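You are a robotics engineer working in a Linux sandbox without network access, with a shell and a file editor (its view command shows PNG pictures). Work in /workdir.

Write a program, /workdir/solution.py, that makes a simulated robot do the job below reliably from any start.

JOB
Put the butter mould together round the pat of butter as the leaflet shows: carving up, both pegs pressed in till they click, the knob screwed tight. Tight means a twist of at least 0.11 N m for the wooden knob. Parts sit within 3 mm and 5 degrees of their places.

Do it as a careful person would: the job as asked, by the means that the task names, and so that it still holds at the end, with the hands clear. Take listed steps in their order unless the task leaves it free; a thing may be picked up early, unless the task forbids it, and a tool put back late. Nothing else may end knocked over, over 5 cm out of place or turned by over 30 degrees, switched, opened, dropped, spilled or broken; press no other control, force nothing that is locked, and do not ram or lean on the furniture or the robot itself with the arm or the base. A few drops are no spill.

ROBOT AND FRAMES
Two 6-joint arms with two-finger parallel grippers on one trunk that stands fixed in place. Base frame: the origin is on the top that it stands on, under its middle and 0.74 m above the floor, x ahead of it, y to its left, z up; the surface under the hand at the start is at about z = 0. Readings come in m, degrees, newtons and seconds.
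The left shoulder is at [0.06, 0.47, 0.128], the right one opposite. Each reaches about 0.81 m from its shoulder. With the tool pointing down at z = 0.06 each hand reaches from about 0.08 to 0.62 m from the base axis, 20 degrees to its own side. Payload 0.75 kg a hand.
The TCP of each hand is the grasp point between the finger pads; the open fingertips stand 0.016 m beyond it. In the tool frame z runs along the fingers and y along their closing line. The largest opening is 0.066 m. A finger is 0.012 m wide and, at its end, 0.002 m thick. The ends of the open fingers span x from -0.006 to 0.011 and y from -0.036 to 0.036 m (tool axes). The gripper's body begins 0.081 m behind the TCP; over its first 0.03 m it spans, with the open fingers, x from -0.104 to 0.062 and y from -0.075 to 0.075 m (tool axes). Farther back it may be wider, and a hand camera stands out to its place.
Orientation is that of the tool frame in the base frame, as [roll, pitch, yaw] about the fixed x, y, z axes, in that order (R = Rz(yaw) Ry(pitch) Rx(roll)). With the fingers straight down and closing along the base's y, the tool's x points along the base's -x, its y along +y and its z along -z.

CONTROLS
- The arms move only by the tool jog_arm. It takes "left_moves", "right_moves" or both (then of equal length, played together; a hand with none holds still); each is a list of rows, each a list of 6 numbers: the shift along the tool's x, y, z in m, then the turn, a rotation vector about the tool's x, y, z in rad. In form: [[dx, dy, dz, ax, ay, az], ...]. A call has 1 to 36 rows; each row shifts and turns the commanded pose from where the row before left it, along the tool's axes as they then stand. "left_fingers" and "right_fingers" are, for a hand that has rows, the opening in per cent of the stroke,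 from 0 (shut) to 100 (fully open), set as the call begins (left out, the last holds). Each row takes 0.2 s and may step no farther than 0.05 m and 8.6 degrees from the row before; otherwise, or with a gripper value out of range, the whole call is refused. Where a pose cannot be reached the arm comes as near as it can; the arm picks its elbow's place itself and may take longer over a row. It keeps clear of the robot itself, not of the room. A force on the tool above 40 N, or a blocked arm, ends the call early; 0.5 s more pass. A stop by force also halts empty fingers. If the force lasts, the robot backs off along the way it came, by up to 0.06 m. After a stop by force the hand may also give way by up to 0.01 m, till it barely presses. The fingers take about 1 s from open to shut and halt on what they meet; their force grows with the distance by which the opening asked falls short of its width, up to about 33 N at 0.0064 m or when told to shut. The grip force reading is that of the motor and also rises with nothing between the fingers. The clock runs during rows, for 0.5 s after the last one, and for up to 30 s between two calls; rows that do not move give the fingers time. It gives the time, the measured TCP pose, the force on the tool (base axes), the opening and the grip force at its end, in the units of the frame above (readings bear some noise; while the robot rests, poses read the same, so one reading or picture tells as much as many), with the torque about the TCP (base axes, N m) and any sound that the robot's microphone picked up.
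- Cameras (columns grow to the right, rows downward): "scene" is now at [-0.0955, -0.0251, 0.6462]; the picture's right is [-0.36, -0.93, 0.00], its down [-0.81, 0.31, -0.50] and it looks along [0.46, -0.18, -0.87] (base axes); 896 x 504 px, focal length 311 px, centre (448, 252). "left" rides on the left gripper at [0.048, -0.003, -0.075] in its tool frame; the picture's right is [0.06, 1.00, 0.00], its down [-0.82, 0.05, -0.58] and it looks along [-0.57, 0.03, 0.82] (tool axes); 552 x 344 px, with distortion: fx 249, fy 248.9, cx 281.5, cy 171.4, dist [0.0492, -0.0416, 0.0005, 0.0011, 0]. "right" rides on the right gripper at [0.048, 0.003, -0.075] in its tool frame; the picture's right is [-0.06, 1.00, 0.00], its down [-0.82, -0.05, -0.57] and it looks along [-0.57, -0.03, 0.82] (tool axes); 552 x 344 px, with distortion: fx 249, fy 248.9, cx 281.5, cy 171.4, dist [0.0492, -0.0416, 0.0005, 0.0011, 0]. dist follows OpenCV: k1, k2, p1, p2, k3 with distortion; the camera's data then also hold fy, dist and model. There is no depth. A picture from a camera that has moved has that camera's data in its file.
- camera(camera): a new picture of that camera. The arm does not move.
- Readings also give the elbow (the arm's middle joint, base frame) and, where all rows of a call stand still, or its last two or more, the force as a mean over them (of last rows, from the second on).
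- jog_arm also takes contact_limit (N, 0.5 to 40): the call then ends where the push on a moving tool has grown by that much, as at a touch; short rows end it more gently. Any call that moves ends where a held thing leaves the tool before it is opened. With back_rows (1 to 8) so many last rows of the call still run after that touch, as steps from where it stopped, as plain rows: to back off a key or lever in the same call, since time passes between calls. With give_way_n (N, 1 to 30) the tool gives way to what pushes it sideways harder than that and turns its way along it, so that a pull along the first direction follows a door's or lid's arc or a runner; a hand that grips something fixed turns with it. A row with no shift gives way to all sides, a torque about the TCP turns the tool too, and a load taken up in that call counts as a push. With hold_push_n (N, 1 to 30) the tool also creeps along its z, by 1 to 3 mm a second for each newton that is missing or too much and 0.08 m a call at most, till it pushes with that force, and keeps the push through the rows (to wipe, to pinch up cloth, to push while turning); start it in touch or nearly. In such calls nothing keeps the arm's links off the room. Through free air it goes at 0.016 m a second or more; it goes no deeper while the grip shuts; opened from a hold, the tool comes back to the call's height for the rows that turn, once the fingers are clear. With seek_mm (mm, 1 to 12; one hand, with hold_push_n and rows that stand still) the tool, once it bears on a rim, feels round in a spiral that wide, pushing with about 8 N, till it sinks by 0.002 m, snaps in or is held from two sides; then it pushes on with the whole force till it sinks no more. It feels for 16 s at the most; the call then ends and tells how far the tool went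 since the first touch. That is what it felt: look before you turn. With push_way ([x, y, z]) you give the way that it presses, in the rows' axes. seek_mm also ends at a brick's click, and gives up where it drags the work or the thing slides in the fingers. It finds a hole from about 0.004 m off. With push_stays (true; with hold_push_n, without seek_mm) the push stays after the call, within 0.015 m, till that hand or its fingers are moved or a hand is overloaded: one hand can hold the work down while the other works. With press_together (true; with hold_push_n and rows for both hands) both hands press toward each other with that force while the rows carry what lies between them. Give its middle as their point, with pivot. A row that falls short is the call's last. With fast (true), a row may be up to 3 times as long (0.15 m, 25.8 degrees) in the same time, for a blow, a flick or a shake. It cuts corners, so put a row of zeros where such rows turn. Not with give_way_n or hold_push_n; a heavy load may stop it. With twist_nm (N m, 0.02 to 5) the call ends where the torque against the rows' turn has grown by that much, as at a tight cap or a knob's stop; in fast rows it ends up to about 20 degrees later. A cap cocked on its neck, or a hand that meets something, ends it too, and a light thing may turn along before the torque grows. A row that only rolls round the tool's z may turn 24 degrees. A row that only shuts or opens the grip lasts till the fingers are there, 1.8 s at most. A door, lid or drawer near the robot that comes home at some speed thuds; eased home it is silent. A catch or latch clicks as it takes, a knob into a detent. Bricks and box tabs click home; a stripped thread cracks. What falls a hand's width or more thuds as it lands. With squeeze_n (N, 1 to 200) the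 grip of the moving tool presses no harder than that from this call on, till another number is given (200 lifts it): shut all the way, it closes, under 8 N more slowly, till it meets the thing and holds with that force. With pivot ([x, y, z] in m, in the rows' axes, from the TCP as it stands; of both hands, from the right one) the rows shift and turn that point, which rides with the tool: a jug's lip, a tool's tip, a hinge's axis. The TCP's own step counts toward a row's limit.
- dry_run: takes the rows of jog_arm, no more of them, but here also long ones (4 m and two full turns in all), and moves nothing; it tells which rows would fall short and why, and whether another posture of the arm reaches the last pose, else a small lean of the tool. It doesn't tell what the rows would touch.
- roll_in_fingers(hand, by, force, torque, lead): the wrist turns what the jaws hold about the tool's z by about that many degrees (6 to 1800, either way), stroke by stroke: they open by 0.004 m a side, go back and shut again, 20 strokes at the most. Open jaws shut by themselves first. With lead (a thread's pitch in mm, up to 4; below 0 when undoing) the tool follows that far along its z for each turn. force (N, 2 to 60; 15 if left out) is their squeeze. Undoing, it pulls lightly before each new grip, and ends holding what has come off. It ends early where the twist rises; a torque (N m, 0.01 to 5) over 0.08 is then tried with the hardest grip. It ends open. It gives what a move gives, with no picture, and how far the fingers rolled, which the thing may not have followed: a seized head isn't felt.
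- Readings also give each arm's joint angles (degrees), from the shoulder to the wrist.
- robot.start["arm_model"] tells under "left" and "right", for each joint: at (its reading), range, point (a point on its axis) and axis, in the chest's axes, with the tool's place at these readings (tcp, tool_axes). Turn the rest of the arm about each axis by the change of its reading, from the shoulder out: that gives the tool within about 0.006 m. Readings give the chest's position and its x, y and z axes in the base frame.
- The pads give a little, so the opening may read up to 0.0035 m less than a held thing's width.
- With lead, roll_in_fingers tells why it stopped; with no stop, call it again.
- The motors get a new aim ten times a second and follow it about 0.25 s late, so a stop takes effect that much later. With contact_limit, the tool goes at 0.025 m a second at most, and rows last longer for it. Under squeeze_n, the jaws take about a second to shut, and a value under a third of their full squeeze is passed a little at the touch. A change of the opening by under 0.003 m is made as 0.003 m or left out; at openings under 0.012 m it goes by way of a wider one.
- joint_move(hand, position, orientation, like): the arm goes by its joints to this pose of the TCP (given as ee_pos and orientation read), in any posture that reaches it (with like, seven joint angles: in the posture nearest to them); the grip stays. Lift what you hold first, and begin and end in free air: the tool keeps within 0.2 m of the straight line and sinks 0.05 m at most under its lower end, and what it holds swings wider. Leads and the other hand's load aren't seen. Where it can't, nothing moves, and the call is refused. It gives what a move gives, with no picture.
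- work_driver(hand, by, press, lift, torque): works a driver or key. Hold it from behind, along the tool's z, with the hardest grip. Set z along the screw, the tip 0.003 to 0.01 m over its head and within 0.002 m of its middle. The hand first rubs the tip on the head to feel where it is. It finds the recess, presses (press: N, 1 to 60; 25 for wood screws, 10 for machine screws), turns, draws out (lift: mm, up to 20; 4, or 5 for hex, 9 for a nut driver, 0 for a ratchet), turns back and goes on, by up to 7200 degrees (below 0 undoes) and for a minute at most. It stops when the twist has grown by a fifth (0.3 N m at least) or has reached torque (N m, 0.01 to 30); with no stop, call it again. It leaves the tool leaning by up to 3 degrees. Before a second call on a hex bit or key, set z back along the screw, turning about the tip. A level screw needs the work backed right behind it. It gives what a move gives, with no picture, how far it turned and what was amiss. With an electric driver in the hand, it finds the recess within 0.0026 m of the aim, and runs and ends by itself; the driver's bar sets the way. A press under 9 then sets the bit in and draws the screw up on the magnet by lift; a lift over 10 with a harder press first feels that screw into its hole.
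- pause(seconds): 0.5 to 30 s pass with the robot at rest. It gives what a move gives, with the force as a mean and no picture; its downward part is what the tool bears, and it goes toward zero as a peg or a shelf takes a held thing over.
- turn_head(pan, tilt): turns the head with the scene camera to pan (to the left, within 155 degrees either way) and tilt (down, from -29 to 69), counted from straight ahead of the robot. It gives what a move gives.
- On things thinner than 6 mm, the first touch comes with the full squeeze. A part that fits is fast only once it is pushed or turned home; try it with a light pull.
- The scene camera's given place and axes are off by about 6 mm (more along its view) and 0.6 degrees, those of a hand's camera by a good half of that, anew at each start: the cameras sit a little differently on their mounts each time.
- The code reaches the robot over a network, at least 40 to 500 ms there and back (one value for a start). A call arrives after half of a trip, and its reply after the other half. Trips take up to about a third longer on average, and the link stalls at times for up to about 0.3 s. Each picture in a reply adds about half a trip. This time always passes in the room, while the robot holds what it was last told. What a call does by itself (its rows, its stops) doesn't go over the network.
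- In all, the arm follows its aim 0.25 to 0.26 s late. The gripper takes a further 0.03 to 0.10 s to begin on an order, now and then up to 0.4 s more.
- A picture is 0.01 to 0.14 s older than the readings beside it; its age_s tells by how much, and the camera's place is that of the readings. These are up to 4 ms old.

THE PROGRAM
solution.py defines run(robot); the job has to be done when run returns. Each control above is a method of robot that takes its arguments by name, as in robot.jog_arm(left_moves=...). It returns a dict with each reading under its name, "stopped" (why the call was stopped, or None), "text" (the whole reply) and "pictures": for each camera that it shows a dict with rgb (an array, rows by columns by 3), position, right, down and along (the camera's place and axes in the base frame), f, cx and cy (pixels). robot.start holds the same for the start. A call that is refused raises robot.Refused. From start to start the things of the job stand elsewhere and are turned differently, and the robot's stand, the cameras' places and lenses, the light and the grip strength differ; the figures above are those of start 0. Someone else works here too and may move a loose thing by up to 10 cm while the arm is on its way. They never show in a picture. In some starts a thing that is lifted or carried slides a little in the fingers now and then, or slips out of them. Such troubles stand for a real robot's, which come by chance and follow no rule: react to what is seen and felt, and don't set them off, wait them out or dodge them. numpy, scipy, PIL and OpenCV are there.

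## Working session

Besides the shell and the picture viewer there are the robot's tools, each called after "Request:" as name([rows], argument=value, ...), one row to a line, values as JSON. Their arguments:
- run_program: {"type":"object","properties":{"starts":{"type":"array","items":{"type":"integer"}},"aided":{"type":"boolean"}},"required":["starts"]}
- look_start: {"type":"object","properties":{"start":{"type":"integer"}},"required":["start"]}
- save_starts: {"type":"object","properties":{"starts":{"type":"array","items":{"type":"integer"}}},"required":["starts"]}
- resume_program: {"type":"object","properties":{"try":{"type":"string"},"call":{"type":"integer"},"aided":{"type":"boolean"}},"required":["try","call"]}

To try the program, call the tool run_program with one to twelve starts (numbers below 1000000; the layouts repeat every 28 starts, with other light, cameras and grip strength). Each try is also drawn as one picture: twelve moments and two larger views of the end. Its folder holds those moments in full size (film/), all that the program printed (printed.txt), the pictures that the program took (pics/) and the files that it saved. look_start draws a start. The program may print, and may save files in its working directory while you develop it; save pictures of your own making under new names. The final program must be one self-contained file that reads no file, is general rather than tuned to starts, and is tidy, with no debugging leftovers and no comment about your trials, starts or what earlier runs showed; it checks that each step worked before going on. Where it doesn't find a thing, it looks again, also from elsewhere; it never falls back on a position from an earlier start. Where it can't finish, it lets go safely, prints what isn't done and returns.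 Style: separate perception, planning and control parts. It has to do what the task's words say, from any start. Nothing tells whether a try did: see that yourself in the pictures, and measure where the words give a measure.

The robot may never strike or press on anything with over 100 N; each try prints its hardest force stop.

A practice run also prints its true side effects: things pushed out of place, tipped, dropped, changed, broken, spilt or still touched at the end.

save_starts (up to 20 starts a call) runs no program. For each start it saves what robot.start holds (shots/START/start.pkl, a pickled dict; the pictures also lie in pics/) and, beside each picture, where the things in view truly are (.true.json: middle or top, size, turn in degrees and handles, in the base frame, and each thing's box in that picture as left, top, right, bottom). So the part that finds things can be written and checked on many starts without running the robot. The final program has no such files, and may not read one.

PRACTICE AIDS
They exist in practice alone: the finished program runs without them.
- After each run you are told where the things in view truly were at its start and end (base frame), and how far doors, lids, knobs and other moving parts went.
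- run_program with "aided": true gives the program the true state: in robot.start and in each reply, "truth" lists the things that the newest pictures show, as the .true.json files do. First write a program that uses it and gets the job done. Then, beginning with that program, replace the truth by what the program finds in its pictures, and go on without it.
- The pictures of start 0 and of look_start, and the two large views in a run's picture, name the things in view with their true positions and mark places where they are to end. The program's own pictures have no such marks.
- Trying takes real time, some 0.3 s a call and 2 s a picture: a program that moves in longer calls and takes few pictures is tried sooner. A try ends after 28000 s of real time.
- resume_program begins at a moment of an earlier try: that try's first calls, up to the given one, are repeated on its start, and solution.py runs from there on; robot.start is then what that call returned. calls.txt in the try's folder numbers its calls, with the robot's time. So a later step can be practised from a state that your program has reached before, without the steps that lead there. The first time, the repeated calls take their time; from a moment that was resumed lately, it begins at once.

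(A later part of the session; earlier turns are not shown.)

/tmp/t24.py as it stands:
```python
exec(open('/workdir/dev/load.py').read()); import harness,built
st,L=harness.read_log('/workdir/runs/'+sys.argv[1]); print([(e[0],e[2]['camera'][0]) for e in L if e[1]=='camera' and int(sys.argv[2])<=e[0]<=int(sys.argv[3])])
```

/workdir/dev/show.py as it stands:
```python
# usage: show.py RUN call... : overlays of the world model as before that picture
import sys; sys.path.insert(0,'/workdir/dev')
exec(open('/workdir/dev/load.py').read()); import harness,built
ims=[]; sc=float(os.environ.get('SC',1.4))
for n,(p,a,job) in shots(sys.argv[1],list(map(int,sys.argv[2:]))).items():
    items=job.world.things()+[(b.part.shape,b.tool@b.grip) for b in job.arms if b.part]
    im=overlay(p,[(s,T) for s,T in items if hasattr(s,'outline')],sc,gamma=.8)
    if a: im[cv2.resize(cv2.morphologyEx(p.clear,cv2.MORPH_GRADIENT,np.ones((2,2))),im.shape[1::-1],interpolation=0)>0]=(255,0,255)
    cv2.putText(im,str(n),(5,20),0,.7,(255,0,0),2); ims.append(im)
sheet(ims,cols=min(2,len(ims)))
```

View /tmp/a.png

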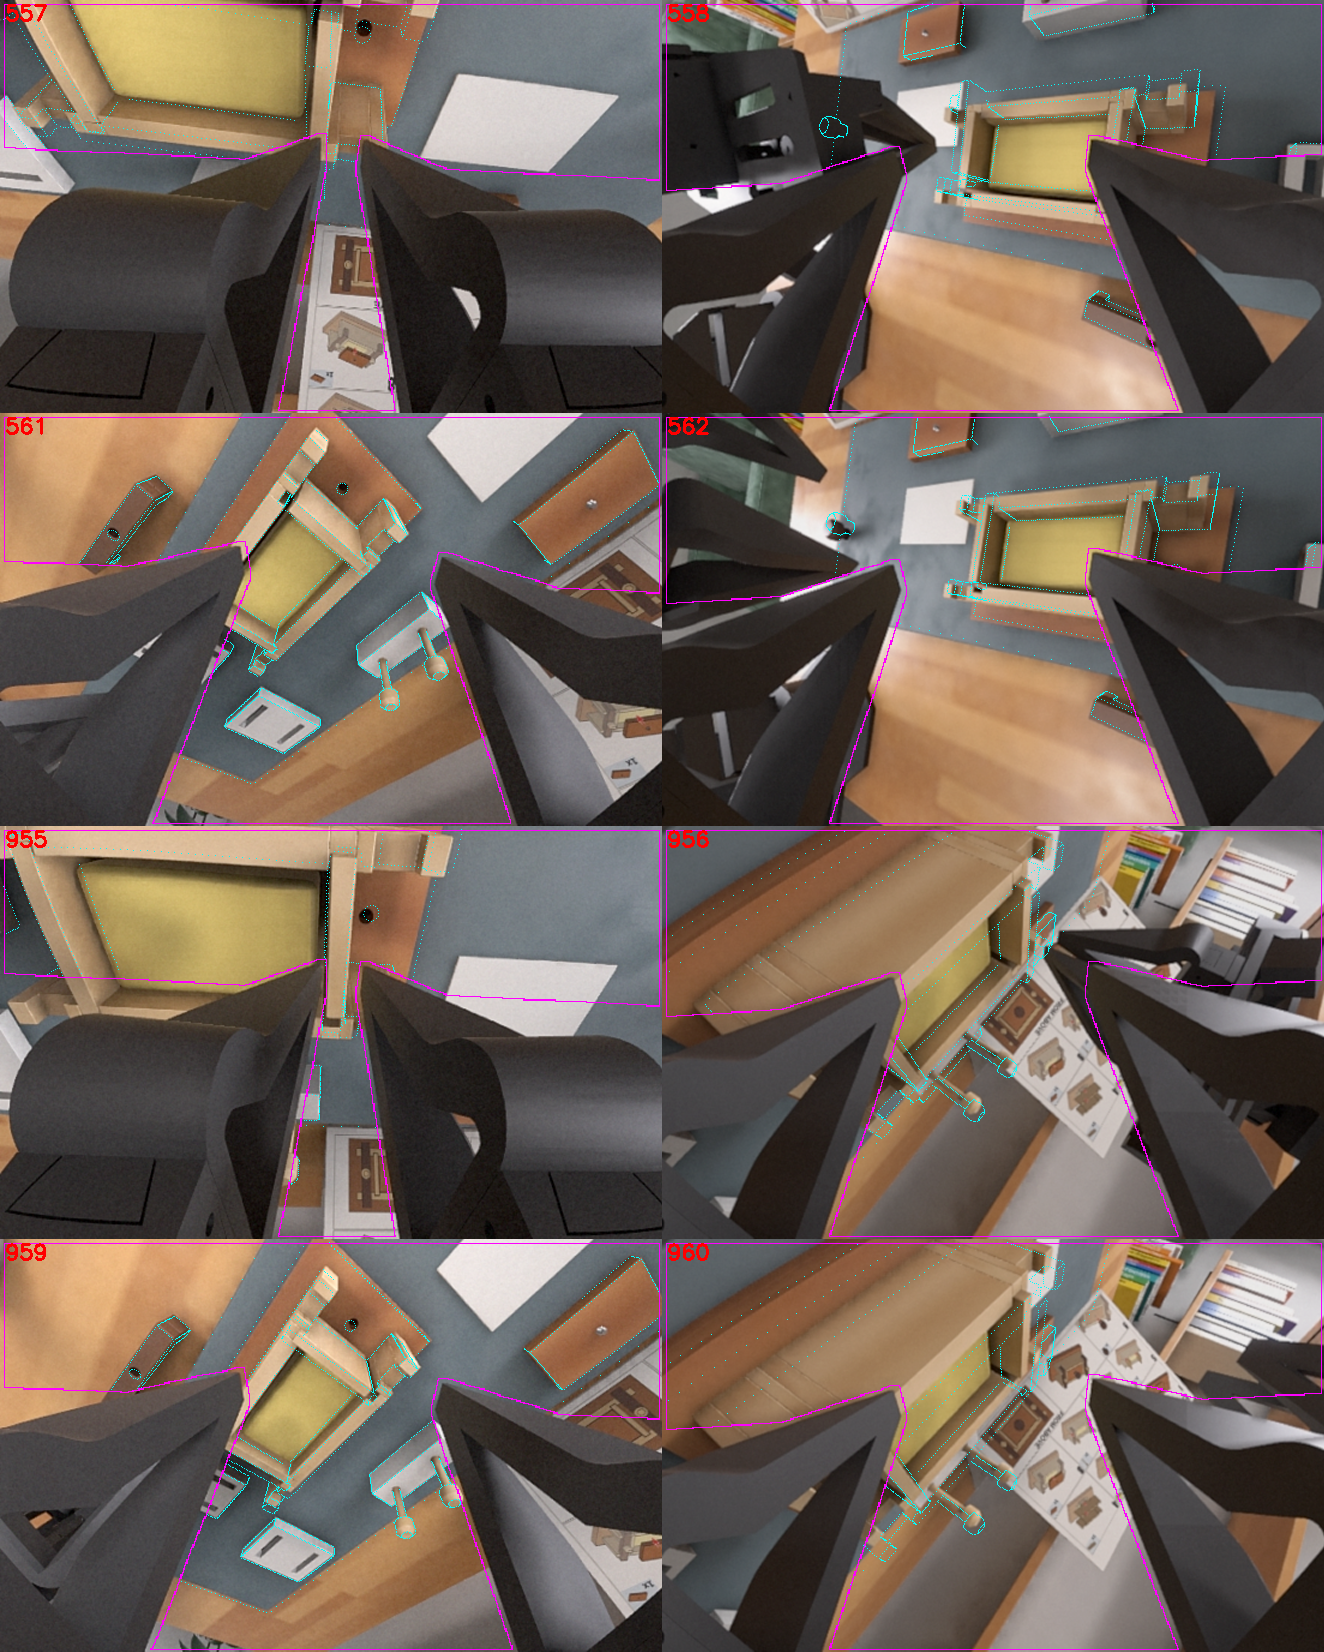

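```bash
cd /workdir && cat src/e_observer.py
```

```text
class Observer:
    """Keeps the world up to date from the cameras' pictures."""

    # The least merit of a part found in a survey; the least quality of a fit that is believed, of one that shows
    # its thing to be there, and of one that does so where nothing else is expected.
    FOUND, SEEN, GLIMPSED, TRACED = 0.6, 0.55, 0.4, 0.3

    # The least quality of a fit of the mould whose boards stand square.
    SQUARE = 0.5

    def __init__(self, world, arms):
        self.world, self.arms = world, arms

    def hands(self, looker, but=None):
        """The other hand and the held parts, as things that hide others from an arm's camera."""
        return ([hand_at(arm.tool, arm.opening) for arm in self.arms if arm is not looker]
                + [(arm.part.shape, arm.tool @ arm.grip) for arm in self.arms if arm.part not in (None, but)])

    # ---- the whole table

    def scene(self, data):
        """A survey of the scene camera's picture, with the camera's pose set right by the work board."""
        picture = Picture(data)
        survey = Survey(picture)
        seen = survey.board().pose
        if self.world.board is None:
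            self.world.set_board(seen)
        picture.pose = self.world.board @ inverse(seen) @ picture.pose
        return survey

    def confirmed(self, survey, part):
        """Whether the part is where it was, or at least hidden there."""
        others = self.world.things(part)
        if survey.picture.in_sight(carry(part.pose, part.shape.core), others).mean() < 0.5:
            return True
        fit = survey.near(part.shape, part.pose, survey.likeness(part.kind, others), others)
        dbg("confirm", part.kind, fit.quality, difference(fit.pose, part.pose) / spread(1, 1))
        return fit.quality > self.FOUND and apart(fit.pose, part.pose)[0] < 6 * MM

    def take_stock(self, survey):
        """Confirms where the loose parts lie, and looks for those that are not there."""
        world, base = self.world, self.world.base.pose
        missing = [part for part in world.loose()
                   if part.pose is None or part.doubts > 1 or not self.confirmed(survey, part)]
        for part in missing:
            if part.propped and part.doubts == 1 and part.pose is not None:
                part.lose(part.pose)
            part.pose = None
        for part in [part for part in missing if part.doubts < 2]:
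            fit = survey.find(part.kind, world.board, world.things())
            dbg("find", part.kind, fit.quality, fit.pose is not None and difference(fit.pose, np.eye(4)) / spread(1, 1))
            if fit.quality > self.FOUND:
                part.pose, part.propped = fit.pose, False
        if world.base in missing and base is not None:
            found = base if world.base.pose is None else world.base.pose
            world.move_base(min(found, found @ at(0, 0, 0, 180), key=lambda pose: apart(pose, base)[1]))

    def lidded(self, survey):
        """Whether the mould's mouth shows the plate's colour rather than the butter's, nearly all over."""
        points = carry(self.world.base.pose @ SEATS["plate"][0], box_points(box(-42, 42, -23, 23, 0, 0), 5 * MM))
        plate, butter = (survey.picture.sample(survey.likeness(kind, []), survey.picture.pixels(points))
                         for kind in ("plate", "butter"))
        return np.mean(plate > butter) > 0.85

    def hint(self, survey, part):
        """The likeliest spot for a lost part, of those where it has not yet been sought, and some poses to try."""
        world = self.world
        survey.mark_new(part, world.things())
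        guess, spot = survey.find(part.kind, world.board, world.things()).pose, survey.newest_spot(part, world.things())
        if part.backdrop is None and not part.sought and guess is not None:
            spot = guess[:3, 3]
        part.sought.append(spot)
        dbg("hint", part.kind, spot / MM)
        seeds = [guess, part.last, part.backdrop and part.backdrop.pose] + world.props(part.kind)
        return spot, [pose for pose in seeds if pose is not None and np.linalg.norm(pose[:2, 3] - spot[:2]) < 0.09]

    def search(self, part, spot, seeds, scene, pictures):
        """Finds a lost part in the pictures of a spot."""
        fit = Search(part.kind, spot, scene, pictures, self.world.things(), self.world.props(part.kind)).best(seeds)
        dbg("FOUND", part.kind, fit.quality, fit.pose[:3, 3] / MM, fit.pose[2, :3])
        if fit.quality > self.GLIMPSED:
            part.pose, part.propped, part.doubts, part.sought = fit.pose, True, 0, []

    def calibration_view(self, arm, surveyed):
        """Looks at the base and learns from it how the arm's readings are off."""
        world, calibration = self.world, arm.calibration
        picture = arm.look()
        grid = pose_grid(world.base.pose, [span(0.048, 0.004)] * 2 + [span(0.012, 0.012)],
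                         np.outer(span(9 * DEG, 3 * DEG), Z))
        fit = best_fit(picture, world.base.shape, grid, weights(spread(20, 5)), world.things(world.base), 3, 5)
        dbg("calibrate", arm.name, fit.quality, difference(fit.pose, world.base.pose) / spread(1, 1))
        if fit.quality > 0.7 and len(calibration.views) > 1 and apart(fit.pose, world.base.pose)[0] > 0.02:
            raise Trouble("the base is not where it was")
        if fit.quality > 0.5:
            calibration.board_redness = picture.board_redness(world.board, world.things())
            calibration.views.append((arm.read, inverse(picture.pose) @ fit.pose))
            world.base.pose = fit_joints([each.calibration for each in self.arms], surveyed)

    # ---- one part

    def spot(self, arm, part, reach, guesses=None):
        """Measures a part that should lie within `reach` of where it was last seen."""
        picture, fits, step = arm.look(), [], max(1.5 * MM, reach / 8)
        twist = [0] if part.shape.profile is not None else span(reach / MM * 0.5 * DEG, step / MM * DEG)
        others = self.world.things(part) + self.hands(arm, part)
        for guess in guesses or [part.pose]:
            grid = pose_grid(guess, [span(reach, step)] * 2 + [span(4 * MM * bool(part.holder), 2 * MM)],
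                             np.outer(twist, Z))
            fits.append(best_fit(picture, part.shape, grid, weights(spread([8, 8, 3], [1.5, 1.5, 6])), others,
                                 step / MM))
        fit = max(fits, key=lambda f: f.quality)
        dbg("spot", part.kind, fit.quality, fit.count, difference(fit.pose, part.pose) / spread(1, 1))
        if fit.quality < self.TRACED:
            part.doubts, part.last = part.doubts + 1, part.pose
            part.seat = part.seat if part.doubts < 3 else None
            raise Trouble(f"the {part.kind} is not where it was")
        part.pose = fit.pose

    def in_hand(self, arm, slack=3 * MM):
        """Measures how the held part sits in the fingers."""
        picture = arm.look()
        fit = fit_held(picture, arm.part.shape, arm.tool, arm.centred_grip(), slack,
                       self.world.things() + self.hands(arm, arm.part))
        dbg("held", fit.quality, fit.count, difference(inverse(arm.tool) @ fit.pose, arm.grip) / spread(1, 1))
        if fit.quality > self.SEEN:
            arm.grip = inverse(arm.tool) @ fit.pose

    # ---- a part and the mould

    def fit_mould(self, picture, others):
        mould, members = self.world.mould()
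        wide = 3 if self.world.base.doubts else 1
        grid = pose_grid(self.world.base.pose, [span(wide * 8 * MM, 2 * MM)] * 2 + [span(3 * MM, 3 * MM)],
                         np.outer(span(wide * 2 * DEG, DEG), Z))
        return best_fit(picture, mould, grid, weights(spread([5, 5, 3], [1, 1, 2])),
                        self.world.things(*members) + others, 2)

    def combine(self, part, pose, prior, fits):
        """Moves the base to where both hands' cameras see it, and returns the part's pose then.

        `fits` holds the mould's and the part's fit for each camera, that of the working hand first.
        """
        dbg("fits", *[f"{fit.quality:.2f}/{fit.count}" for pair in fits for fit in pair])
        self.world.base.doubts = int(max(mould.quality for mould, _ in fits) < self.GLIMPSED)
        if self.world.base.doubts:
            raise Trouble("the mould is not to be seen where it should be")
        if max(fit.quality for _, fit in fits) < self.SEEN:
            raise Trouble(f"the {part.kind} is not to be seen where it should be")
        base, pose = fuse([levelled(self.world.base.pose, BASE_TOP), pose],
                          [weights(spread([5, 5, 2], [0.7, 0.7, 2])), prior],
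                          list(zip(fits, (spread(0.01, 0.01), spread(3, 0.7)))))
        dbg("base", difference(base, self.world.base.pose) / spread(1, 1))
        self.world.move_base(base)
        return pose

    def sight(self, arm, watcher, slack=3 * MM):
        """Measures the held part against the mould."""
        part, pictures, fits = arm.part, [arm.look(), watcher.look()], []
        tool, grip = arm.tool, arm.centred_grip()
        for picture, hand in zip(pictures, ([], [hand_at(tool, arm.opening)])):
            fits.append([self.fit_mould(picture, hand + [(part.shape, tool @ grip)]),
                         fit_held(picture, part.shape, tool, grip, slack + 2 * MM * len(hand),
                                  self.world.things() + hand)])
        if part.kind == "knob" and fits[0][1].quality > self.SEEN:
            fits[1][1] = Fit(None)
        prior = grip_prior(tool, tool @ grip, spread([4, 0.5, 4], [0.7, 6, 0.7]))
        grip = inverse(tool) @ self.combine(part, tool @ grip, prior, fits)
        dbg("grip", difference(grip, arm.grip) / spread(1, 1))
        arm.grip = grip

    def inspect(self, arm, watcher, part, place):
        """The measured pose of a part that should be at a place in the mould."""
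        world, fits = self.world, []
        for looker in (arm, watcher):
            picture, hands = looker.look(), self.hands(looker)
            mould = self.fit_mould(picture, hands + [(part.shape, world.base.pose @ place)])
            base = mould.pose if mould.quality > self.SEEN else world.base.pose
            grid = pose_grid(base @ place, [span(3 * MM, 1.5 * MM)] * 2 + [span(6 * MM, 1.5 * MM) + 3 * MM])
            fits.append([mould, best_fit(picture, part.shape, grid, weights(spread([2, 2, 3], 2)),
                                         world.things(part) + hands)])
        pose = self.combine(part, world.base.pose @ place, weights(spread([2, 2, 4], 2)), fits)
        if max(mould.quality for mould, _ in fits) < self.SQUARE:
            raise Trouble("the mould's boards stand askew")
        return pose

    def risen(self, part, height):
        """Whether a seated part shows better so far above its seat than in it."""
        gains = []
        for arm in self.arms:
            picture, hands = arm.look(), self.hands(arm)
            mould = self.fit_mould(picture, hands + [(part.shape, shifted(part.pose, Z * height))])
            seat = (mould.pose if mould.quality > self.GLIMPSED else self.world.base.pose) @ part.seat
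            picture.warm = None
            low, high = (best_fit(picture, part.shape, pose_grid(pose, [span(1.5 * MM, 1.5 * MM)] * 3),
                                  weights(spread(1, 1.5)), self.world.things(part) + hands)
                         for pose in (seat, shifted(seat, Z * height)))
            gains.append(high.quality - low.quality)
        dbg("risen", *gains)
        return max(gains) > 0.1
```

```bash
cd /workdir && SC=1.2 python dev/show.py 066_start190 397 398 401 402 490 491 494 495; python /tmp/t24.py 066_start190 380 500
```

```text
[(382, 'r'), (384, 'r'), (390, 'r'), (394, 's'), (397, 'l'), (398, 'r'), (401, 'l'), (402, 'r'), (417, 's'), (420, 'l'), (423, 'l'), (428, 'r'), (431, 'r'), (434, 'r'), (439, 'l'), (442, 'l'), (445, 'l'), (450, 'r'), (453, 'r'), (458, 'r'), (461, 'r'), (463, 'r'), (467, 'r'), (472, 'r'), (473, 'l'), (475, 'r'), (476, 'l'), (482, 'r'), (483, 'l'), (485, 'r'), (486, 'l'), (490, 'r'), (491, 'l'), (494, 'r'), (495, 'l')]
```

View /tmp/a.png

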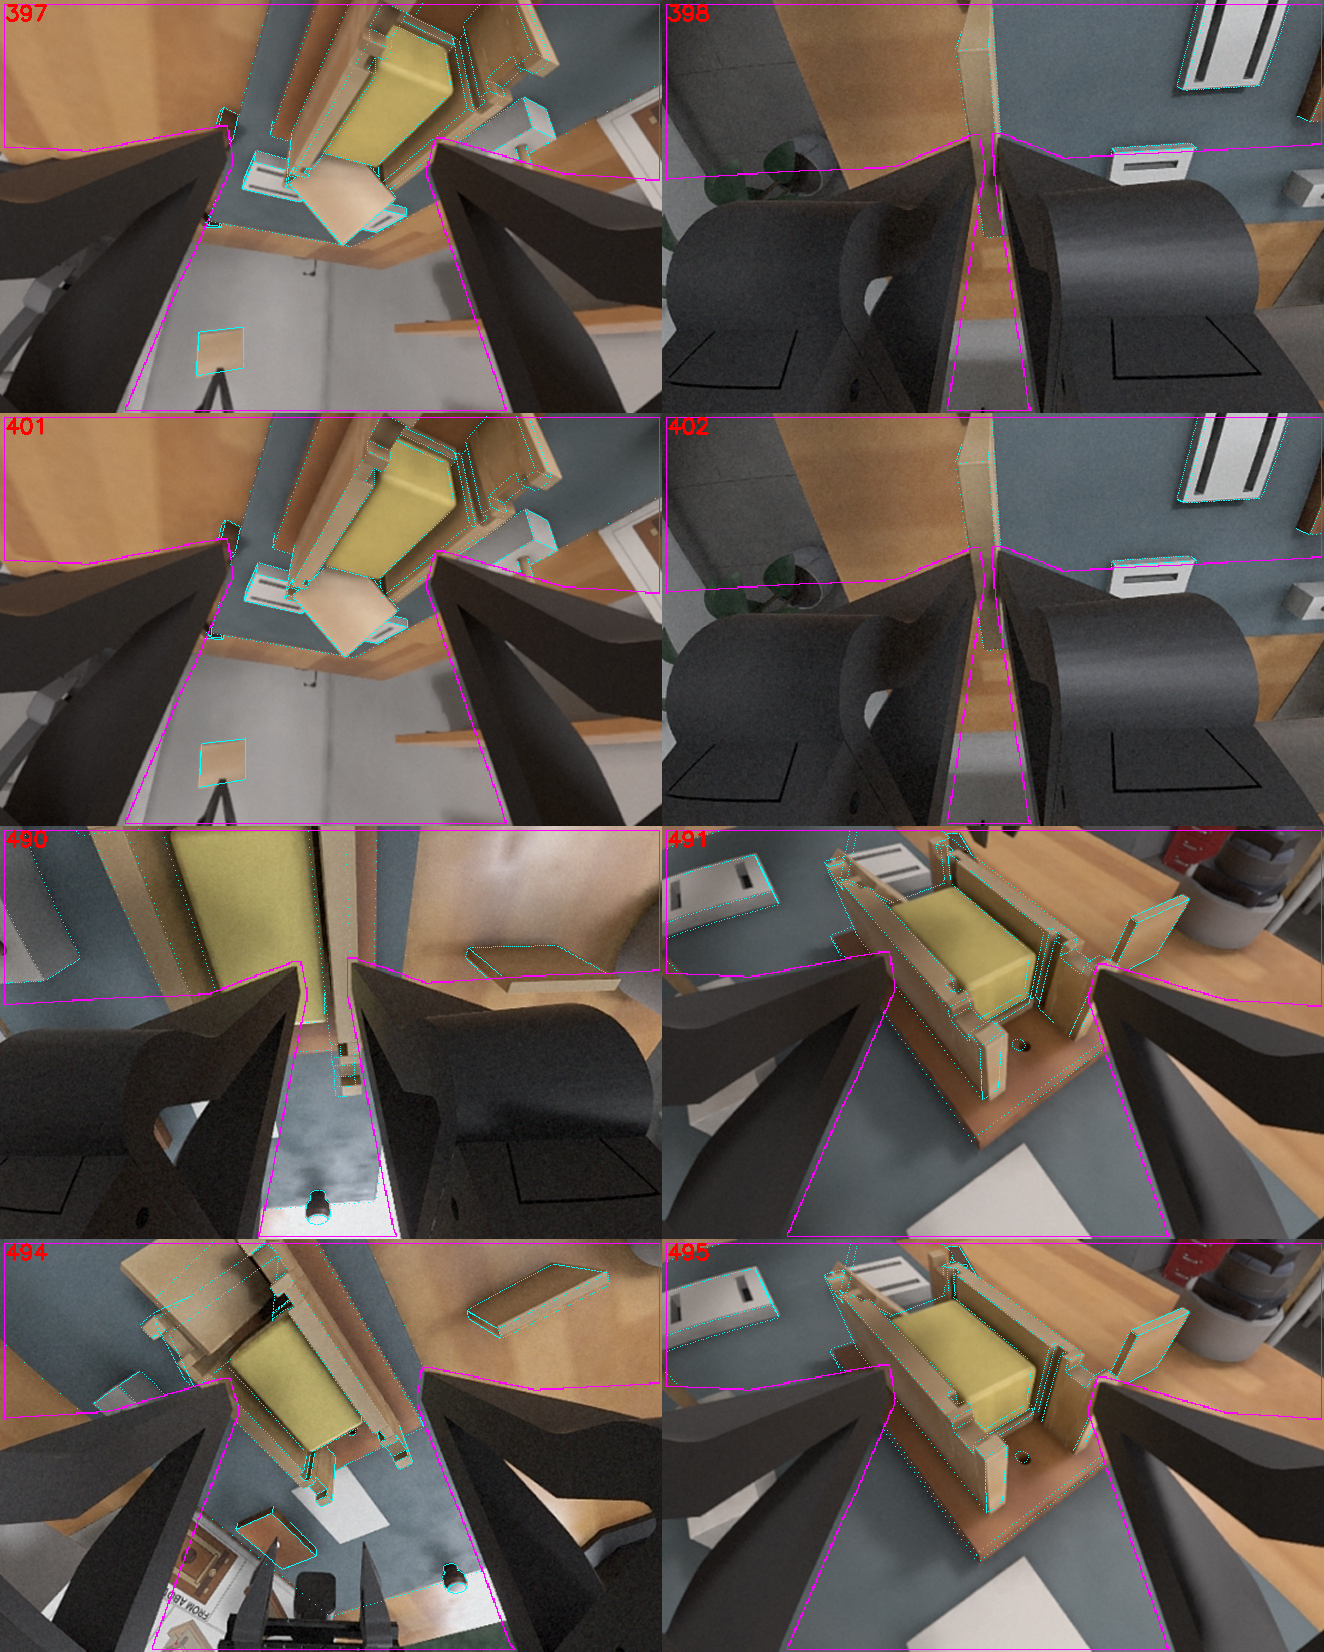

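```bash
cd /workdir && awk '$1>=346 && $1<=460' runs/066_start190/dbg.txt | grep -vE "anchored|settle|align|fuse|search" | cut -c1-200; grep -n "def due" -A22 src/d_world.py; grep -n "def unsecured" -A16 src/d_world.py
```

```text
346 DROPPED end [ 322.24 -105.67  174.84]
346 MISHAP dropped on purpose
355 confirm plate 1.41 [-0.02 -0.01  0.01  0.3   0.03  0.23]
355 confirm yoke 1.03 [-0.12 -0.08 -0.05  0.05  0.09  0.2 ]
355 confirm yoke 1.03 [-0.11 -0.05 -0.09 -0.02 -0.38  0.05]
355 confirm knob 0.91 [-0.17 -0.08  0.02  0.18 -0.16  0.  ]
355 hint end [ 350. -115.   40.]
376 polished 0.73/36 0.84/137 0.90/51 0.85/121 0.80/141 [ 304.62 -115.72  119.28] [ 0.33 -0.67  0.66]
376 polished 0.71/34 0.76/115 0.65/58 0.53/125 0.78/147 [350.07 -99.86 119.68] [0.32 0.67 0.67]
376 polished 0.97/32 0.36/110 0.59/64 0.64/123 0.43/58 [ 304.56 -114.82  119.42] [-0.26  0.68  0.69]
376 merits [0.8  0.66 0.52] [0.27 0.22 0.21]
376 FOUND end 0.8 [ 304.62 -115.72  119.28] [ 0.33 -0.67  0.66]
376 ROUTE end 0.86 right -0.98 False
379 spot end 0.86 165 [-0.4  -0.76  0.01  0.25  0.31 -0.11]
382 spot end 0.89 154 [-0.81  0.55  1.37 -0.93  1.1  -0.34]
384 spot end 0.79 113 [ 0.21 -0.13 -0.97  0.41 -0.67  0.14]
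388 shut 6.6 miss [-1.05  0.04  0.79 -0.    0.07  0.17]
390 held 0.87 106 [-0.84  0.73  1.84 -0.09 -1.89 -0.46]
394 confirm plate 1.41 [0.01 0.   0.01 0.26 0.03 0.21]
394 confirm yoke 1.03 [-0.07 -0.05 -0.05  0.08  0.11  0.14]
394 confirm yoke 1.03 [-0.13 -0.06 -0.1  -0.03 -0.4   0.05]
394 confirm knob 0.89 [-0.14 -0.08  0.01  0.23 -0.15  0.02]
398 fits 0.38/517 0.83/209 0.98/25 0.00/0
398 base [ 0.67 -1.01  0.28  0.15 -0.01 -0.36]
398 SEATED side [ 0.24  3.79 -1.03 -3.78  0.46  0.08] [0.25 3.9  2.16]
402 fits 0.33/736 0.86/211 0.98/28 0.00/0
402 base [-0.24 -0.54  0.02  0.01 -0.06  0.2 ]
402 SEATED side [ 0.62  3.32 -1.71 -3.87  0.84 -0.31] [0.66 3.85 3.42]
410 MISHAP the side has been knocked out of its place
417 confirm plate 1.42 [0.04 0.03 0.01 0.32 0.   0.27]
417 confirm yoke 1.03 [-0.12 -0.09 -0.05  0.05  0.14  0.1 ]
417 confirm yoke 1.02 [-0.15 -0.04 -0.08 -0.04 -0.37  0.08]
417 confirm knob 0.91 [-0.18 -0.09  0.02  0.21 -0.18  0.01]
417 confirm side 0.43 [-3.63 -0.28  0.42  1.12 -0.53  0.35]
417 hint side [ 320. -105.   40.]
436 polished 0.80/202 0.77/233 0.70/196 0.84/177 0.95/94 [276.53 -38.62  94.26] [0.   0.07 1.  ]
436 polished 0.41/131 0.37/397 0.49/133 0.38/279 0.84/86 [281.21 -38.31  32.05] [ 0.01 -0.07 -1.  ]
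436 polished 0.58/193 0.44/257 0.53/238 0.50/191 0.80/73 [280.59 -38.3   32.88] [ 0.    0.07 -1.  ]
436 polished 0.67/151 0.62/378 0.88/97 0.63/281 0.91/96 [276.62 -38.61  94.03] [-0.   -0.07  1.  ]
436 polished 0.59/193 0.45/256 0.53/236 0.50/190 0.80/110 [280.38 -38.57  32.78] [-0.    0.07 -1.  ]
436 polished 0.67/153 0.46/299 0.48/116 0.47/292 0.91/143 [276.26 -39.8   94.5 ] [-0.01 -0.07  1.  ]
436 polished 0.49/218 0.37/246 0.44/159 0.50/165 0.86/96 [277.04 -44.82  94.59] [-0.01  0.06  1.  ]
436 polished 0.26/132 0.33/354 0.42/132 0.38/272 0.70/72 [282.2  -39.87  32.65] [ 0.01 -0.07 -1.  ]
436 polished 0.14/162 0.07/322 0.15/110 0.59/268 0.42/58 [220.86  -7.24 109.7 ] [-0.04  0.9   0.43]
436 polished 0.12/148 0.09/245 0.26/44 0.56/166 0.51/29 [279.3    4.6   81.81] [-0.04 -0.9  -0.43]
436 polished 0.12/194 0.08/308 0.20/146 0.65/244 0.51/41 [278.4    1.75  82.55] [ 0.03  0.9  -0.43]
436 polished 0.13/92 0.08/236 0.13/75 0.52/179 0.40/52 [220.99  -7.2  109.63] [ 0.04 -0.9   0.43]
436 merits [0.78 0.42 0.52 0.67 0.53 0.55 0.48 0.37 0.26 0.25 0.27 0.24] [ 0.11  0.07  0.08  0.08  0.08  0.03  0.06  0.04  0.02  0.   -0.02 -0.  ]
436 FOUND side 0.78 [276.53 -38.62  94.26] [0.   0.07 1.  ]
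436 hint end [135.   0.  40.]
455 polished 0.98/59 0.54/181 0.73/257 0.95/181 0.95/257 [145.3    1.13  62.14] [-0.  0.  1.]
455 polished 0.98/59 0.53/181 0.73/257 0.95/181 0.95/257 [145.31   1.1   62.13] [-0.  0.  1.]
455 polished 0.98/59 0.53/181 0.73/257 0.95/181 0.95/257 [145.31   1.12  62.14] [ 0. -0.  1.]
455 merits [0.79 0.79 0.79] [0.45 0.42 0.42]
455 FOUND end 0.79 [145.3    1.13  62.14] [-0.  0.  1.]
455 ROUTE side 0.7 right -1.00 False
458 spot side 0.93 194 [ 0.73 -1.19 -0.13 -0.08 -0.14 -0.14]
72:    def due(self, kind):
73-        """The parts of a kind that are still to be seated; one that lies on the mould or amiss in it comes first."""
74-        parts = [part for part in self.of_kind(kind) if part.seat is None]
75-        return [part for part in parts if part.pose is not None and self.base.pose is not None
76-                and np.all(np.abs(inverse(self.base.pose) @ part.pose)[:2, 3] < self.base.shape.bounds[1, :2])] or parts
77-
78-    def unsecured(self):
79-        """The seated parts that a knock may shift, since no later part holds them yet."""
80-        return [part for kind, holder in HELD_BY.items() for part in self.of_kind(kind) if part.seat is not None
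81-                and all(other.holder or other.doubts > 1 or other.pose is None or apart(other.pose, part.pose)[0] > 0.08
82-                        for other in self.of_kind(holder))]
83-
84-    def undone(self):
85-        """The kinds of part that are still to be fitted, in the leaflet's order."""
86-        return [kind for kind in SEATS if self.open_seats(kind) or kind == "knob" and not self.tight]
87-
88-    def props(self, kind):
89-        """The free places in racks and in the mould where a part of this kind can stand."""
90-        places = [self.board @ place for place in RACKED.get(kind, [])]
91-        places += [self.base.pose @ seat for seat in self.open_seats(kind)]
92-        return [place for place in places if all(part.pose is None or apart(part.pose, place)[0] > 0.02
93-                                                 for part in self.of_kind(kind))]
94-
78:    def unsecured(self):
79-        """The seated parts that a knock may shift, since no later part holds them yet."""
80-        return [part for kind, holder in HELD_BY.items() for part in self.of_kind(kind) if part.seat is not None
81-                and all(other.holder or other.doubts > 1 or other.pose is None or apart(other.pose, part.pose)[0] > 0.08
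82-                        for other in self.of_kind(holder))]
83-
84-    def undone(self):
85-        """The kinds of part that are still to be fitted, in the leaflet's order."""
86-        return [kind for kind in SEATS if self.open_seats(kind) or kind == "knob" and not self.tight]
87-
88-    def props(self, kind):
89-        """The free places in racks and in the mould where a part of this kind can stand."""
90-        places = [self.board @ place for place in RACKED.get(kind, [])]
91-        places += [self.base.pose @ seat for seat in self.open_seats(kind)]
92-        return [place for place in places if all(part.pose is None or apart(part.pose, place)[0] > 0.02
93-                                                 for part in self.of_kind(kind))]
94-
```

```bash
cd /workdir && grep -n "^class Search" -A150 src/c_perception.py; grep -n "ALIKE\|LOOKALIKE\|CONFUS" src/*.py
```

```text
470:class Search:
471-    """Finds a part that may lie in any way near a spot, from the scene's picture and some from close by.
472-
473-    Poses climb first on where the pictures' colours leave room for the part, then on their edges as well.
474-    """
475-
476-    CELL = 4 * MM
477-
478-    def __init__(self, kind, spot, scene, pictures, things, slots):
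479-        shape = SHAPES[kind]
480-        self.kind, self.shape, self.pictures, self.things = kind, shape, pictures, things
481-        self.chance, self.middle = np.random.default_rng(0), shape.bounds.mean(0)
482-        reach = span(np.linalg.norm(np.ptp(shape.bounds, axis=0)) / 2 + 0.06, self.CELL)
483-        grid = np.stack(np.meshgrid(spot[0] + reach, spot[1] + reach, np.arange(-0.012, 0.18, self.CELL),
484-                                    indexing="ij"), -1)
485-        self.cells = cells = grid.reshape(-1, 3)
486-        room = room_from(cells, things + [TABLE])
487-        for slot in slots:
488-            room = np.maximum(room, MM - box_distance(carry(inverse(slot), cells), shape.boxes))
489-        self.room = room.reshape(grid.shape[:3])
490-        for picture in pictures:
491-            picture.align(things)
492-            picture.mark_new(things)
493-        votes = [(picture.sample(picture.new + 2 * picture.warm - 2, picture.pixels(cells))
494-                  * picture.in_sight(cells, things)) for picture in [scene] + pictures]
495-        self.votes = gaussian_filter(np.mean(votes, 0).reshape(grid.shape[:3]), 0.6)
496-        inside = self.chance.uniform(*shape.bounds, (3000, 3))
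497-        self.inside = inside[box_distance(inside, shape.boxes) < 0][:60]
498-        self.hull = np.concatenate(thinned([shape.skin], 50) + [box_points(b, 1) for b in shape.boxes[:3]])
499-        self.usual = len(pictures) * len(shape.outline(np.ones(3))[0])
500-        for picture in pictures:
501-            picture.mask_edges(things)
502-
503-    def at(self, volume, poses, points):
504-        places = (carry(poses, points) - self.cells[0]) / self.CELL
505-        return map_coordinates(volume, np.moveaxis(places, -1, 0), order=1, mode="nearest")
506-
507-    def colour(self, poses):
508-        """How well the poses suit the pictures' colours, while they touch other things but are not inside them."""
509-        room = self.at(self.room, poses, self.hull)
510-        return (self.at(self.votes, poses, self.inside).mean(-1)
511-                - np.maximum(np.abs(room.min(-1)) - 3 * MM, 0) / 0.03 + np.minimum(room + MM, 0).mean(-1) / 0.004)
512-
513-    def near(self, poses, count, step):
514-        """For each pose, itself and some more about a step from it."""
515-        change = self.chance.normal(size=(len(poses), count, 6)) * self.chance.uniform(0.2, 1, (len(poses), count, 1))
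516-        change[:, 0] = 0
517-        change[..., :3] *= step
518-        change[..., 3:] *= step / np.hypot(np.roll(self.size, 1), np.roll(self.size, 2)) * 2.5
519-        turns = turn(change[..., 3:].reshape(-1, 3)).reshape(len(poses), count, 3, 3)
520-        motion = np.tile(np.eye(4), (len(poses), count, 1, 1))
521-        motion[..., :3, :3], motion[..., :3, 3] = turns, change[..., :3] + self.middle - turns @ self.middle
522-        return poses[:, None] @ motion
523-
524-    @property
525-    def size(self):
526-        return np.ptp(self.shape.bounds, axis=0)
527-
528-    def distinct(self, poses, scores, most, gap):
529-        """The best of the poses that put the shape in different places."""
530-        corners, chosen = carry(poses, box_points(self.shape.bounds, 1)), []
531-        for k in np.argsort(-scores):
532-            gaps = np.linalg.norm(corners[chosen][:, :, None] - corners[k], axis=-1).min(2).mean(1)
533-            if len(chosen) < most and np.all(gaps > gap):
534-                chosen.append(k)
535-        return poses[chosen]
536-
537-    def by_colour(self):
538-        likely = self.cells[np.argsort(-np.where(self.room > 0, self.votes, -9).ravel())[:1500]]
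539-        poses = np.tile(np.eye(4), (20000, 1, 1))
540-        poses[:, :3, :3] = Rotation.random(len(poses), random_state=0).as_matrix()
541-        poses[:, :3, 3] = self.chance.choice(likely, len(poses)) - poses[:, :3, :3] @ self.middle
542-        poses = poses[np.argsort(-self.colour(poses))[:600]]
543-        for step in np.geomspace(12 * MM, 3 * MM, 10):
544-            trials = self.near(poses, 12, step)
545-            poses = trials[np.arange(len(poses)), self.colour(trials).argmax(1)]
546-        return self.distinct(poses, self.colour(poses), 80, 6 * MM)
547-
548-    def by_edges(self, pose, step):
549-        """The best pose about a step from the given one, and its score."""
550-        trials = self.near(pose[None], 150, step)[0]
551-        scores = 0.5 * self.colour(trials)
552-        for picture in self.pictures:
553-            edges = edges_in_sight(picture, self.shape, pose, self.things)
554-            if len(edges[0]) > 5:
555-                agreement = edge_agreement(picture, thinned(edges, 70), trials, 1.2 if step < 2.5 * MM else 2.5)
556-                scores += (agreement - 0.2) * len(edges[0]) / self.usual
557-        return trials[scores.argmax()], scores.max()
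558-
559-    def climbed(self, poses, steps):
560-        for step in steps:
561-            poses, scores = map(np.array, zip(*[self.by_edges(pose, step * MM) for pose in poses]))
562-        dbg("search", np.sort(scores)[::-1][:8])
563-        return poses, scores
564-
565-    def flips(self, pose):
566-        """The poses in which the shape fills about the same room; only the most upright where they look alike."""
567-        centre = frame(position=self.middle + Z * 5 * MM * (self.kind == "side"))
568-        poses = [pose @ centre @ frame(turn(axis * np.pi)) @ inverse(centre) for axis in (0 * X, X, Y, Z)]
569-        return [max(poses, key=lambda flip: flip[2, 2])] if self.kind in ("butter", "end", "plate") else poses
570-
571-    def polished(self, pose):
572-        """The pose fitted to the edges of all pictures at once."""
573-        for reaches in ((4, 3), (2, 1.5)):
574-            prior = weights(spread(3, 3))
575-            fits = [fit_edges(picture, self.shape, pose, prior, self.things, reaches) for picture in self.pictures]
576-            pose = fuse([pose], [prior], [([fit], spread(1.5, 0.3)) for fit in fits])[0]
577-        counts = [fit.count for fit in fits]
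578-        dbg("polished", *[f"{fit.quality:.2f}/{fit.count}" for fit in fits], pose[:3, 3] / MM, pose[2, :3])
579-        return Fit(pose, np.dot([fit.quality for fit in fits], counts) / (sum(counts) + 20), sum(counts))
580-
581-    def best(self, seeds):
582-        poses = np.array([*self.by_colour(), *seeds])
583-        for steps, most in (((6, 4, 3), 30), ((4, 3, 2, 2), 3)):
584-            poses = self.distinct(*self.climbed(poses, steps), most, 4 * MM)
585-        poses, scores = self.climbed([flip for pose in poses for flip in self.flips(pose)], (2, 1.5, 1, 1))
586-        fits = [self.polished(pose) for pose in poses]
587-        dbg("merits", np.array([fit.quality for fit in fits]), scores)
588-        return fits[np.argmax(scores + [fit.quality + 0.02 * fit.pose[2, 2] for fit in fits])]
src/b_models.py:201:ALIKE = {kind: {"side": ROUND[:1], "peg": ROUND, "knob": ROUND}.get(kind, ROUND[::9]) for kind in SEATS}
src/f_planning.py:440:        for alike in ALIKE[part.kind] if part.shape.profile is not None else ROUND[:1]:
src/f_planning.py:465:        for alike in ALIKE[part.kind] if all(mouth.admits(inverse(grasp.tool)) for mouth in MOUTHS[part.kind]) else ():
src/f_planning.py:554:            for alike in ALIKE[part.kind] if part.shape.profile is None else ROUND[:1]:
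```

```bash
cd /workdir && cat dev/show.py; cat dev/harness.py; cat dev/load.py; ls runs/066_start192 | head -30; ls runs/066_start192/pics | head -5; du -sh runs; df -h /workdir | tail -1
```

```text
# usage: show.py RUN call... : overlays of the world model as before that picture
import sys; sys.path.insert(0,'/workdir/dev')
exec(open('/workdir/dev/load.py').read()); import harness,built
ims=[]; sc=float(os.environ.get('SC',1.4))
for n,(p,a,job) in shots(sys.argv[1],list(map(int,sys.argv[2:]))).items():
    items=job.world.things()+[(b.part.shape,b.tool@b.grip) for b in job.arms if b.part]
    im=overlay(p,[(s,T) for s,T in items if hasattr(s,'outline')],sc,gamma=.8)
    if a: im[cv2.resize(cv2.morphologyEx(p.clear,cv2.MORPH_GRADIENT,np.ones((2,2))),im.shape[1::-1],interpolation=0)>0]=(255,0,255)
    cv2.putText(im,str(n),(5,20),0,.7,(255,0,0),2); ims.append(im)
sheet(ims,cols=min(2,len(ims)))
import pickle,time,os,traceback,importlib,io,sys,cv2,numpy as np
np.set_printoptions(precision=2,suppress=True,linewidth=200)
import built
def packed(r):
    r=dict(r)
    if r.get('pictures'): r['pictures']={k:{**d,'rgb':cv2.imencode('.png',np.asarray(d['rgb']))[1]} for k,d in r['pictures'].items()}
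    return r
def unpacked(r):
    for d in (r.get('pictures') or {}).values(): d['rgb']=cv2.imdecode(d['rgb'],-1)
    return r
def read_log(run):
    f=open(run+'/log.pkl','rb'); st=unpacked(pickle.load(f)); L=[]
    try:
        while True: L.append(pickle.load(f))
    except (EOFError,pickle.UnpicklingError): return st,L
class Proxy:
    """Counts and logs the calls."""
    def __init__(s,robot,n=0):
        s.r=robot; s.n=n; s.start=robot.start; s.Refused=robot.Refused; s.clock=robot.start.get('clock',0); s.job=None; s.real=0
        s.log=open('log.pkl','wb'); pickle.dump(packed(robot.start),s.log)
    def __getattr__(s,name):
        if name.startswith('__'): raise AttributeError(name)
        def f(**k):
            t=time.time(); r=getattr(s.r,name)(**k); s.n+=1; built.CALL[0]=s.n; s.clock=r.get('clock',s.clock); s.real+=time.time()-t
            s.last=r; s.dt=time.time()-t
            if r.get('stopped') or r.get('heard'): built.dbg('EVENT',name,r.get('stopped'),r.get('heard'))
            pickle.dump((s.n,name,k,packed(r),snapshot(s.job) if name=='camera' else None),s.log); s.log.flush(); return r
        return f
def bare(d):
    p=built.Picture.__new__(built.Picture); p.__dict__.update(d); p.clear=cv2.imdecode(d['clear'],-1); return p
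def nothing(): return None
def bare_backdrop(png,bits,pose):
    b=built.Backdrop.__new__(built.Backdrop); b.light=(cv2.imdecode(png,-1).astype(np.float32)/250)**2; b.pose=pose; b.covered=np.unpackbits(bits).reshape(b.light.shape[:2]); return b
class P(pickle.Pickler):
    full=False
    def persistent_id(s,o):
        if isinstance(o,Proxy): return 'robot'
        if isinstance(o,built.Shape):
            for k,v in built.SHAPES.items():
                if v is o: return k
    def reducer_override(s,o):
        if isinstance(o,built.Picture): return bare,({**{k:getattr(o,k) for k in('focal','centre','distortion','pose')},'clear':cv2.imencode('.png',o.clear)[1]},)
        if isinstance(o,built.Backdrop): return (bare_backdrop,(cv2.imencode('.png',(o.light**.5*250).round().astype(np.uint8))[1],np.packbits(o.covered),o.pose)) if s.full else (nothing,())
        return NotImplemented
class U(pickle.Unpickler):
    robot=None
    def persistent_load(s,k): return s.robot if k=='robot' else built.SHAPES[k]
def snapshot(job,full=False):
    b=io.BytesIO(); p=P(b); p.full=full; p.dump(job); return b.getvalue()
def restore(data,robot=None):
    u=U(io.BytesIO(data)); u.robot=robot; return u.load()
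def save(job,name):
    pickle.dump((job.robot.n,snapshot(job,True)),open(f'ck_{name}.pkl','wb')); built.dbg(f'[ck {name} call {job.robot.n} t={job.robot.clock:.0f} real {time.time()-T0:.0f} robot {job.robot.real:.0f} cpu {time.process_time():.0f}]')
def run(robot):
    global T0; T0=time.time()
    import exp
    p=Proxy(robot); built.OUT[0]=open('dbg.txt','w',buffering=1)
    if exp.RESUME:
        p.n,data=pickle.load(open(f'/workdir/runs/{exp.RESUME[0]}/ck_{exp.RESUME[1]}.pkl','rb')); job=restore(data,p)
    else: job=built.Job(p)
    p.job=job
    try: exp.main(job)
    except BaseException as e:
        traceback.print_exc(file=built.OUT[0]); print('EXC',repr(e),[f'{f.name}:{f.lineno}' for f in traceback.extract_tb(e.__traceback__)[2:]])
    finally:
        save(job,'last'); print(f'[last call {p.n} real {time.time()-T0:.0f}]')
import glob as _g, pickle, sys, time, os
sys.path.insert(0,"/workdir/dev")
for _f in sorted(_g.glob('/workdir/src/[a-z]_*.py')): exec(compile(open(_f).read(),_f,'exec'))
def dbg(*a): print("   ",*[round(float(x),2) if isinstance(x,(float,np.floating)) else x for x in a])
np.set_printoptions(precision=2,suppress=True,linewidth=190)
KIND={'butter mould base':'base','carved print block':'block','butter pat':'butter','grooved side board':'side','end board':'end','clamp yoke':'yoke','press plate':'plate','locking peg':'peg','wooden knob':'knob','work board':'board'}
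def overlay(p,items,sc=2,crop=None,gamma=1):
    im=cv2.resize((255*(p.rgb/255.)**gamma).astype(np.uint8),None,fx=sc,fy=sc,interpolation=cv2.INTER_CUBIC)
    for k,(sh,T) in enumerate(items):
        P,D,_=edges_in_sight(p,sh,T,[it for j,it in enumerate(items) if j!=k])
        for u in (p.pixels(carry(T,P))+.5)*sc-.5: cv2.circle(im,(int(round(u[0])),int(round(u[1]))),1 if sc>2 else 0,(0,255,255),-1)
    return im if crop is None else im[int(crop[1]*sc):int(crop[3]*sc),int(crop[0]*sc):int(crop[2]*sc)]
def sheet(ims,fn='/tmp/a.png',cols=2,rot=False):
    h=max(i.shape[0] for i in ims);w=max(i.shape[1] for i in ims); W=np.zeros((h*((len(ims)+cols-1)//cols),w*cols,3),np.uint8)
    for k,i in enumerate(ims): W[k//cols*h:k//cols*h+i.shape[0],k%cols*w:k%cols*w+i.shape[1]]=i[::-1,::-1] if rot else i
    cv2.imwrite(fn,W[...,::-1])
def scatter(x,y,c=None,size=(300,240),title=''):
    im=np.full((size[1],size[0],3),255,np.uint8); x=np.asarray(x,float); y=np.asarray(y,float)
    fx=lambda v:int(30+(v-x.min())/(np.ptp(x)+1e-9)*(size[0]-40)); fy=lambda v:int(size[1]-20-(v-y.min())/(np.ptp(y)+1e-9)*(size[1]-35))
    cv2.line(im,(fx(0),0),(fx(0),size[1]),(200,200,200)); cv2.line(im,(0,fy(0)),(size[0],fy(0)),(200,200,200))
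    pal=[(0,0,0),(255,0,0),(0,0,255),(0,160,0),(255,160,0),(200,0,200)]
    for k in range(len(x)): cv2.circle(im,(fx(x[k]),fy(y[k])),2,pal[int(c[k])%6] if c is not None else pal[0],-1)
    for t,p in ((f'{y.max():.2f} {title}',(0,12)),(f'{y.min():.2f}',(0,size[1]-18)),(f'{x.min():.2f}',(25,size[1]-4)),(f'{x.max():.2f}',(size[0]-45,size[1]-4))): cv2.putText(im,t,p,0,0.4,(0,0,0))
    return im
def jac(k,q):
    T=k.forward(q); return np.array([difference(k.forward(q+1e-6*e),T)/1e-6 for e in np.eye(6)]).T
def shots(run,which=None):
    import harness
    st,L=harness.read_log(sorted(_g.glob(f'/workdir/runs/{run}*'))[0]); out={}
    for n,name,kw,r,snap in L:
        if name!='camera' or (which and n not in which): continue
        harness.unpacked(r)
        job=harness.restore(snap); cam=kw['camera']; p=Picture(r['pictures'][cam]); a=None
        if cam!='scene':
            a=job.arms[cam=='right']; a.read=p.pose@inverse((getattr(a,"read_mount",None) if hasattr(a,"read_mount") else a.calibration.read_mount)); p.pose=a.tool@a.calibration.mount; p.mask_fingers(a.tool,a.opening); a.calibration.board_redness is None or p.mark_warm(a.calibration.board_redness)
        out[n]=(p,a,job)
    return out
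S=spread(1,1)
calls.txt
ck_cal.pkl
ck_last.pkl
ck_s1.pkl
ck_s10.pkl
ck_s11.pkl
ck_s2.pkl
ck_s3.pkl
ck_s4.pkl
ck_s5.pkl
ck_s6.pkl
ck_s7.pkl
ck_s8.pkl
ck_s9.pkl
dbg.txt
film
film.png
log.pkl
pics
printed.txt
solution.py
000_left.json
000_left.png
000_right.json
000_right.png
000_scene.json
24G	runs
/dev/vda        252G   26G   57G  31% /
```

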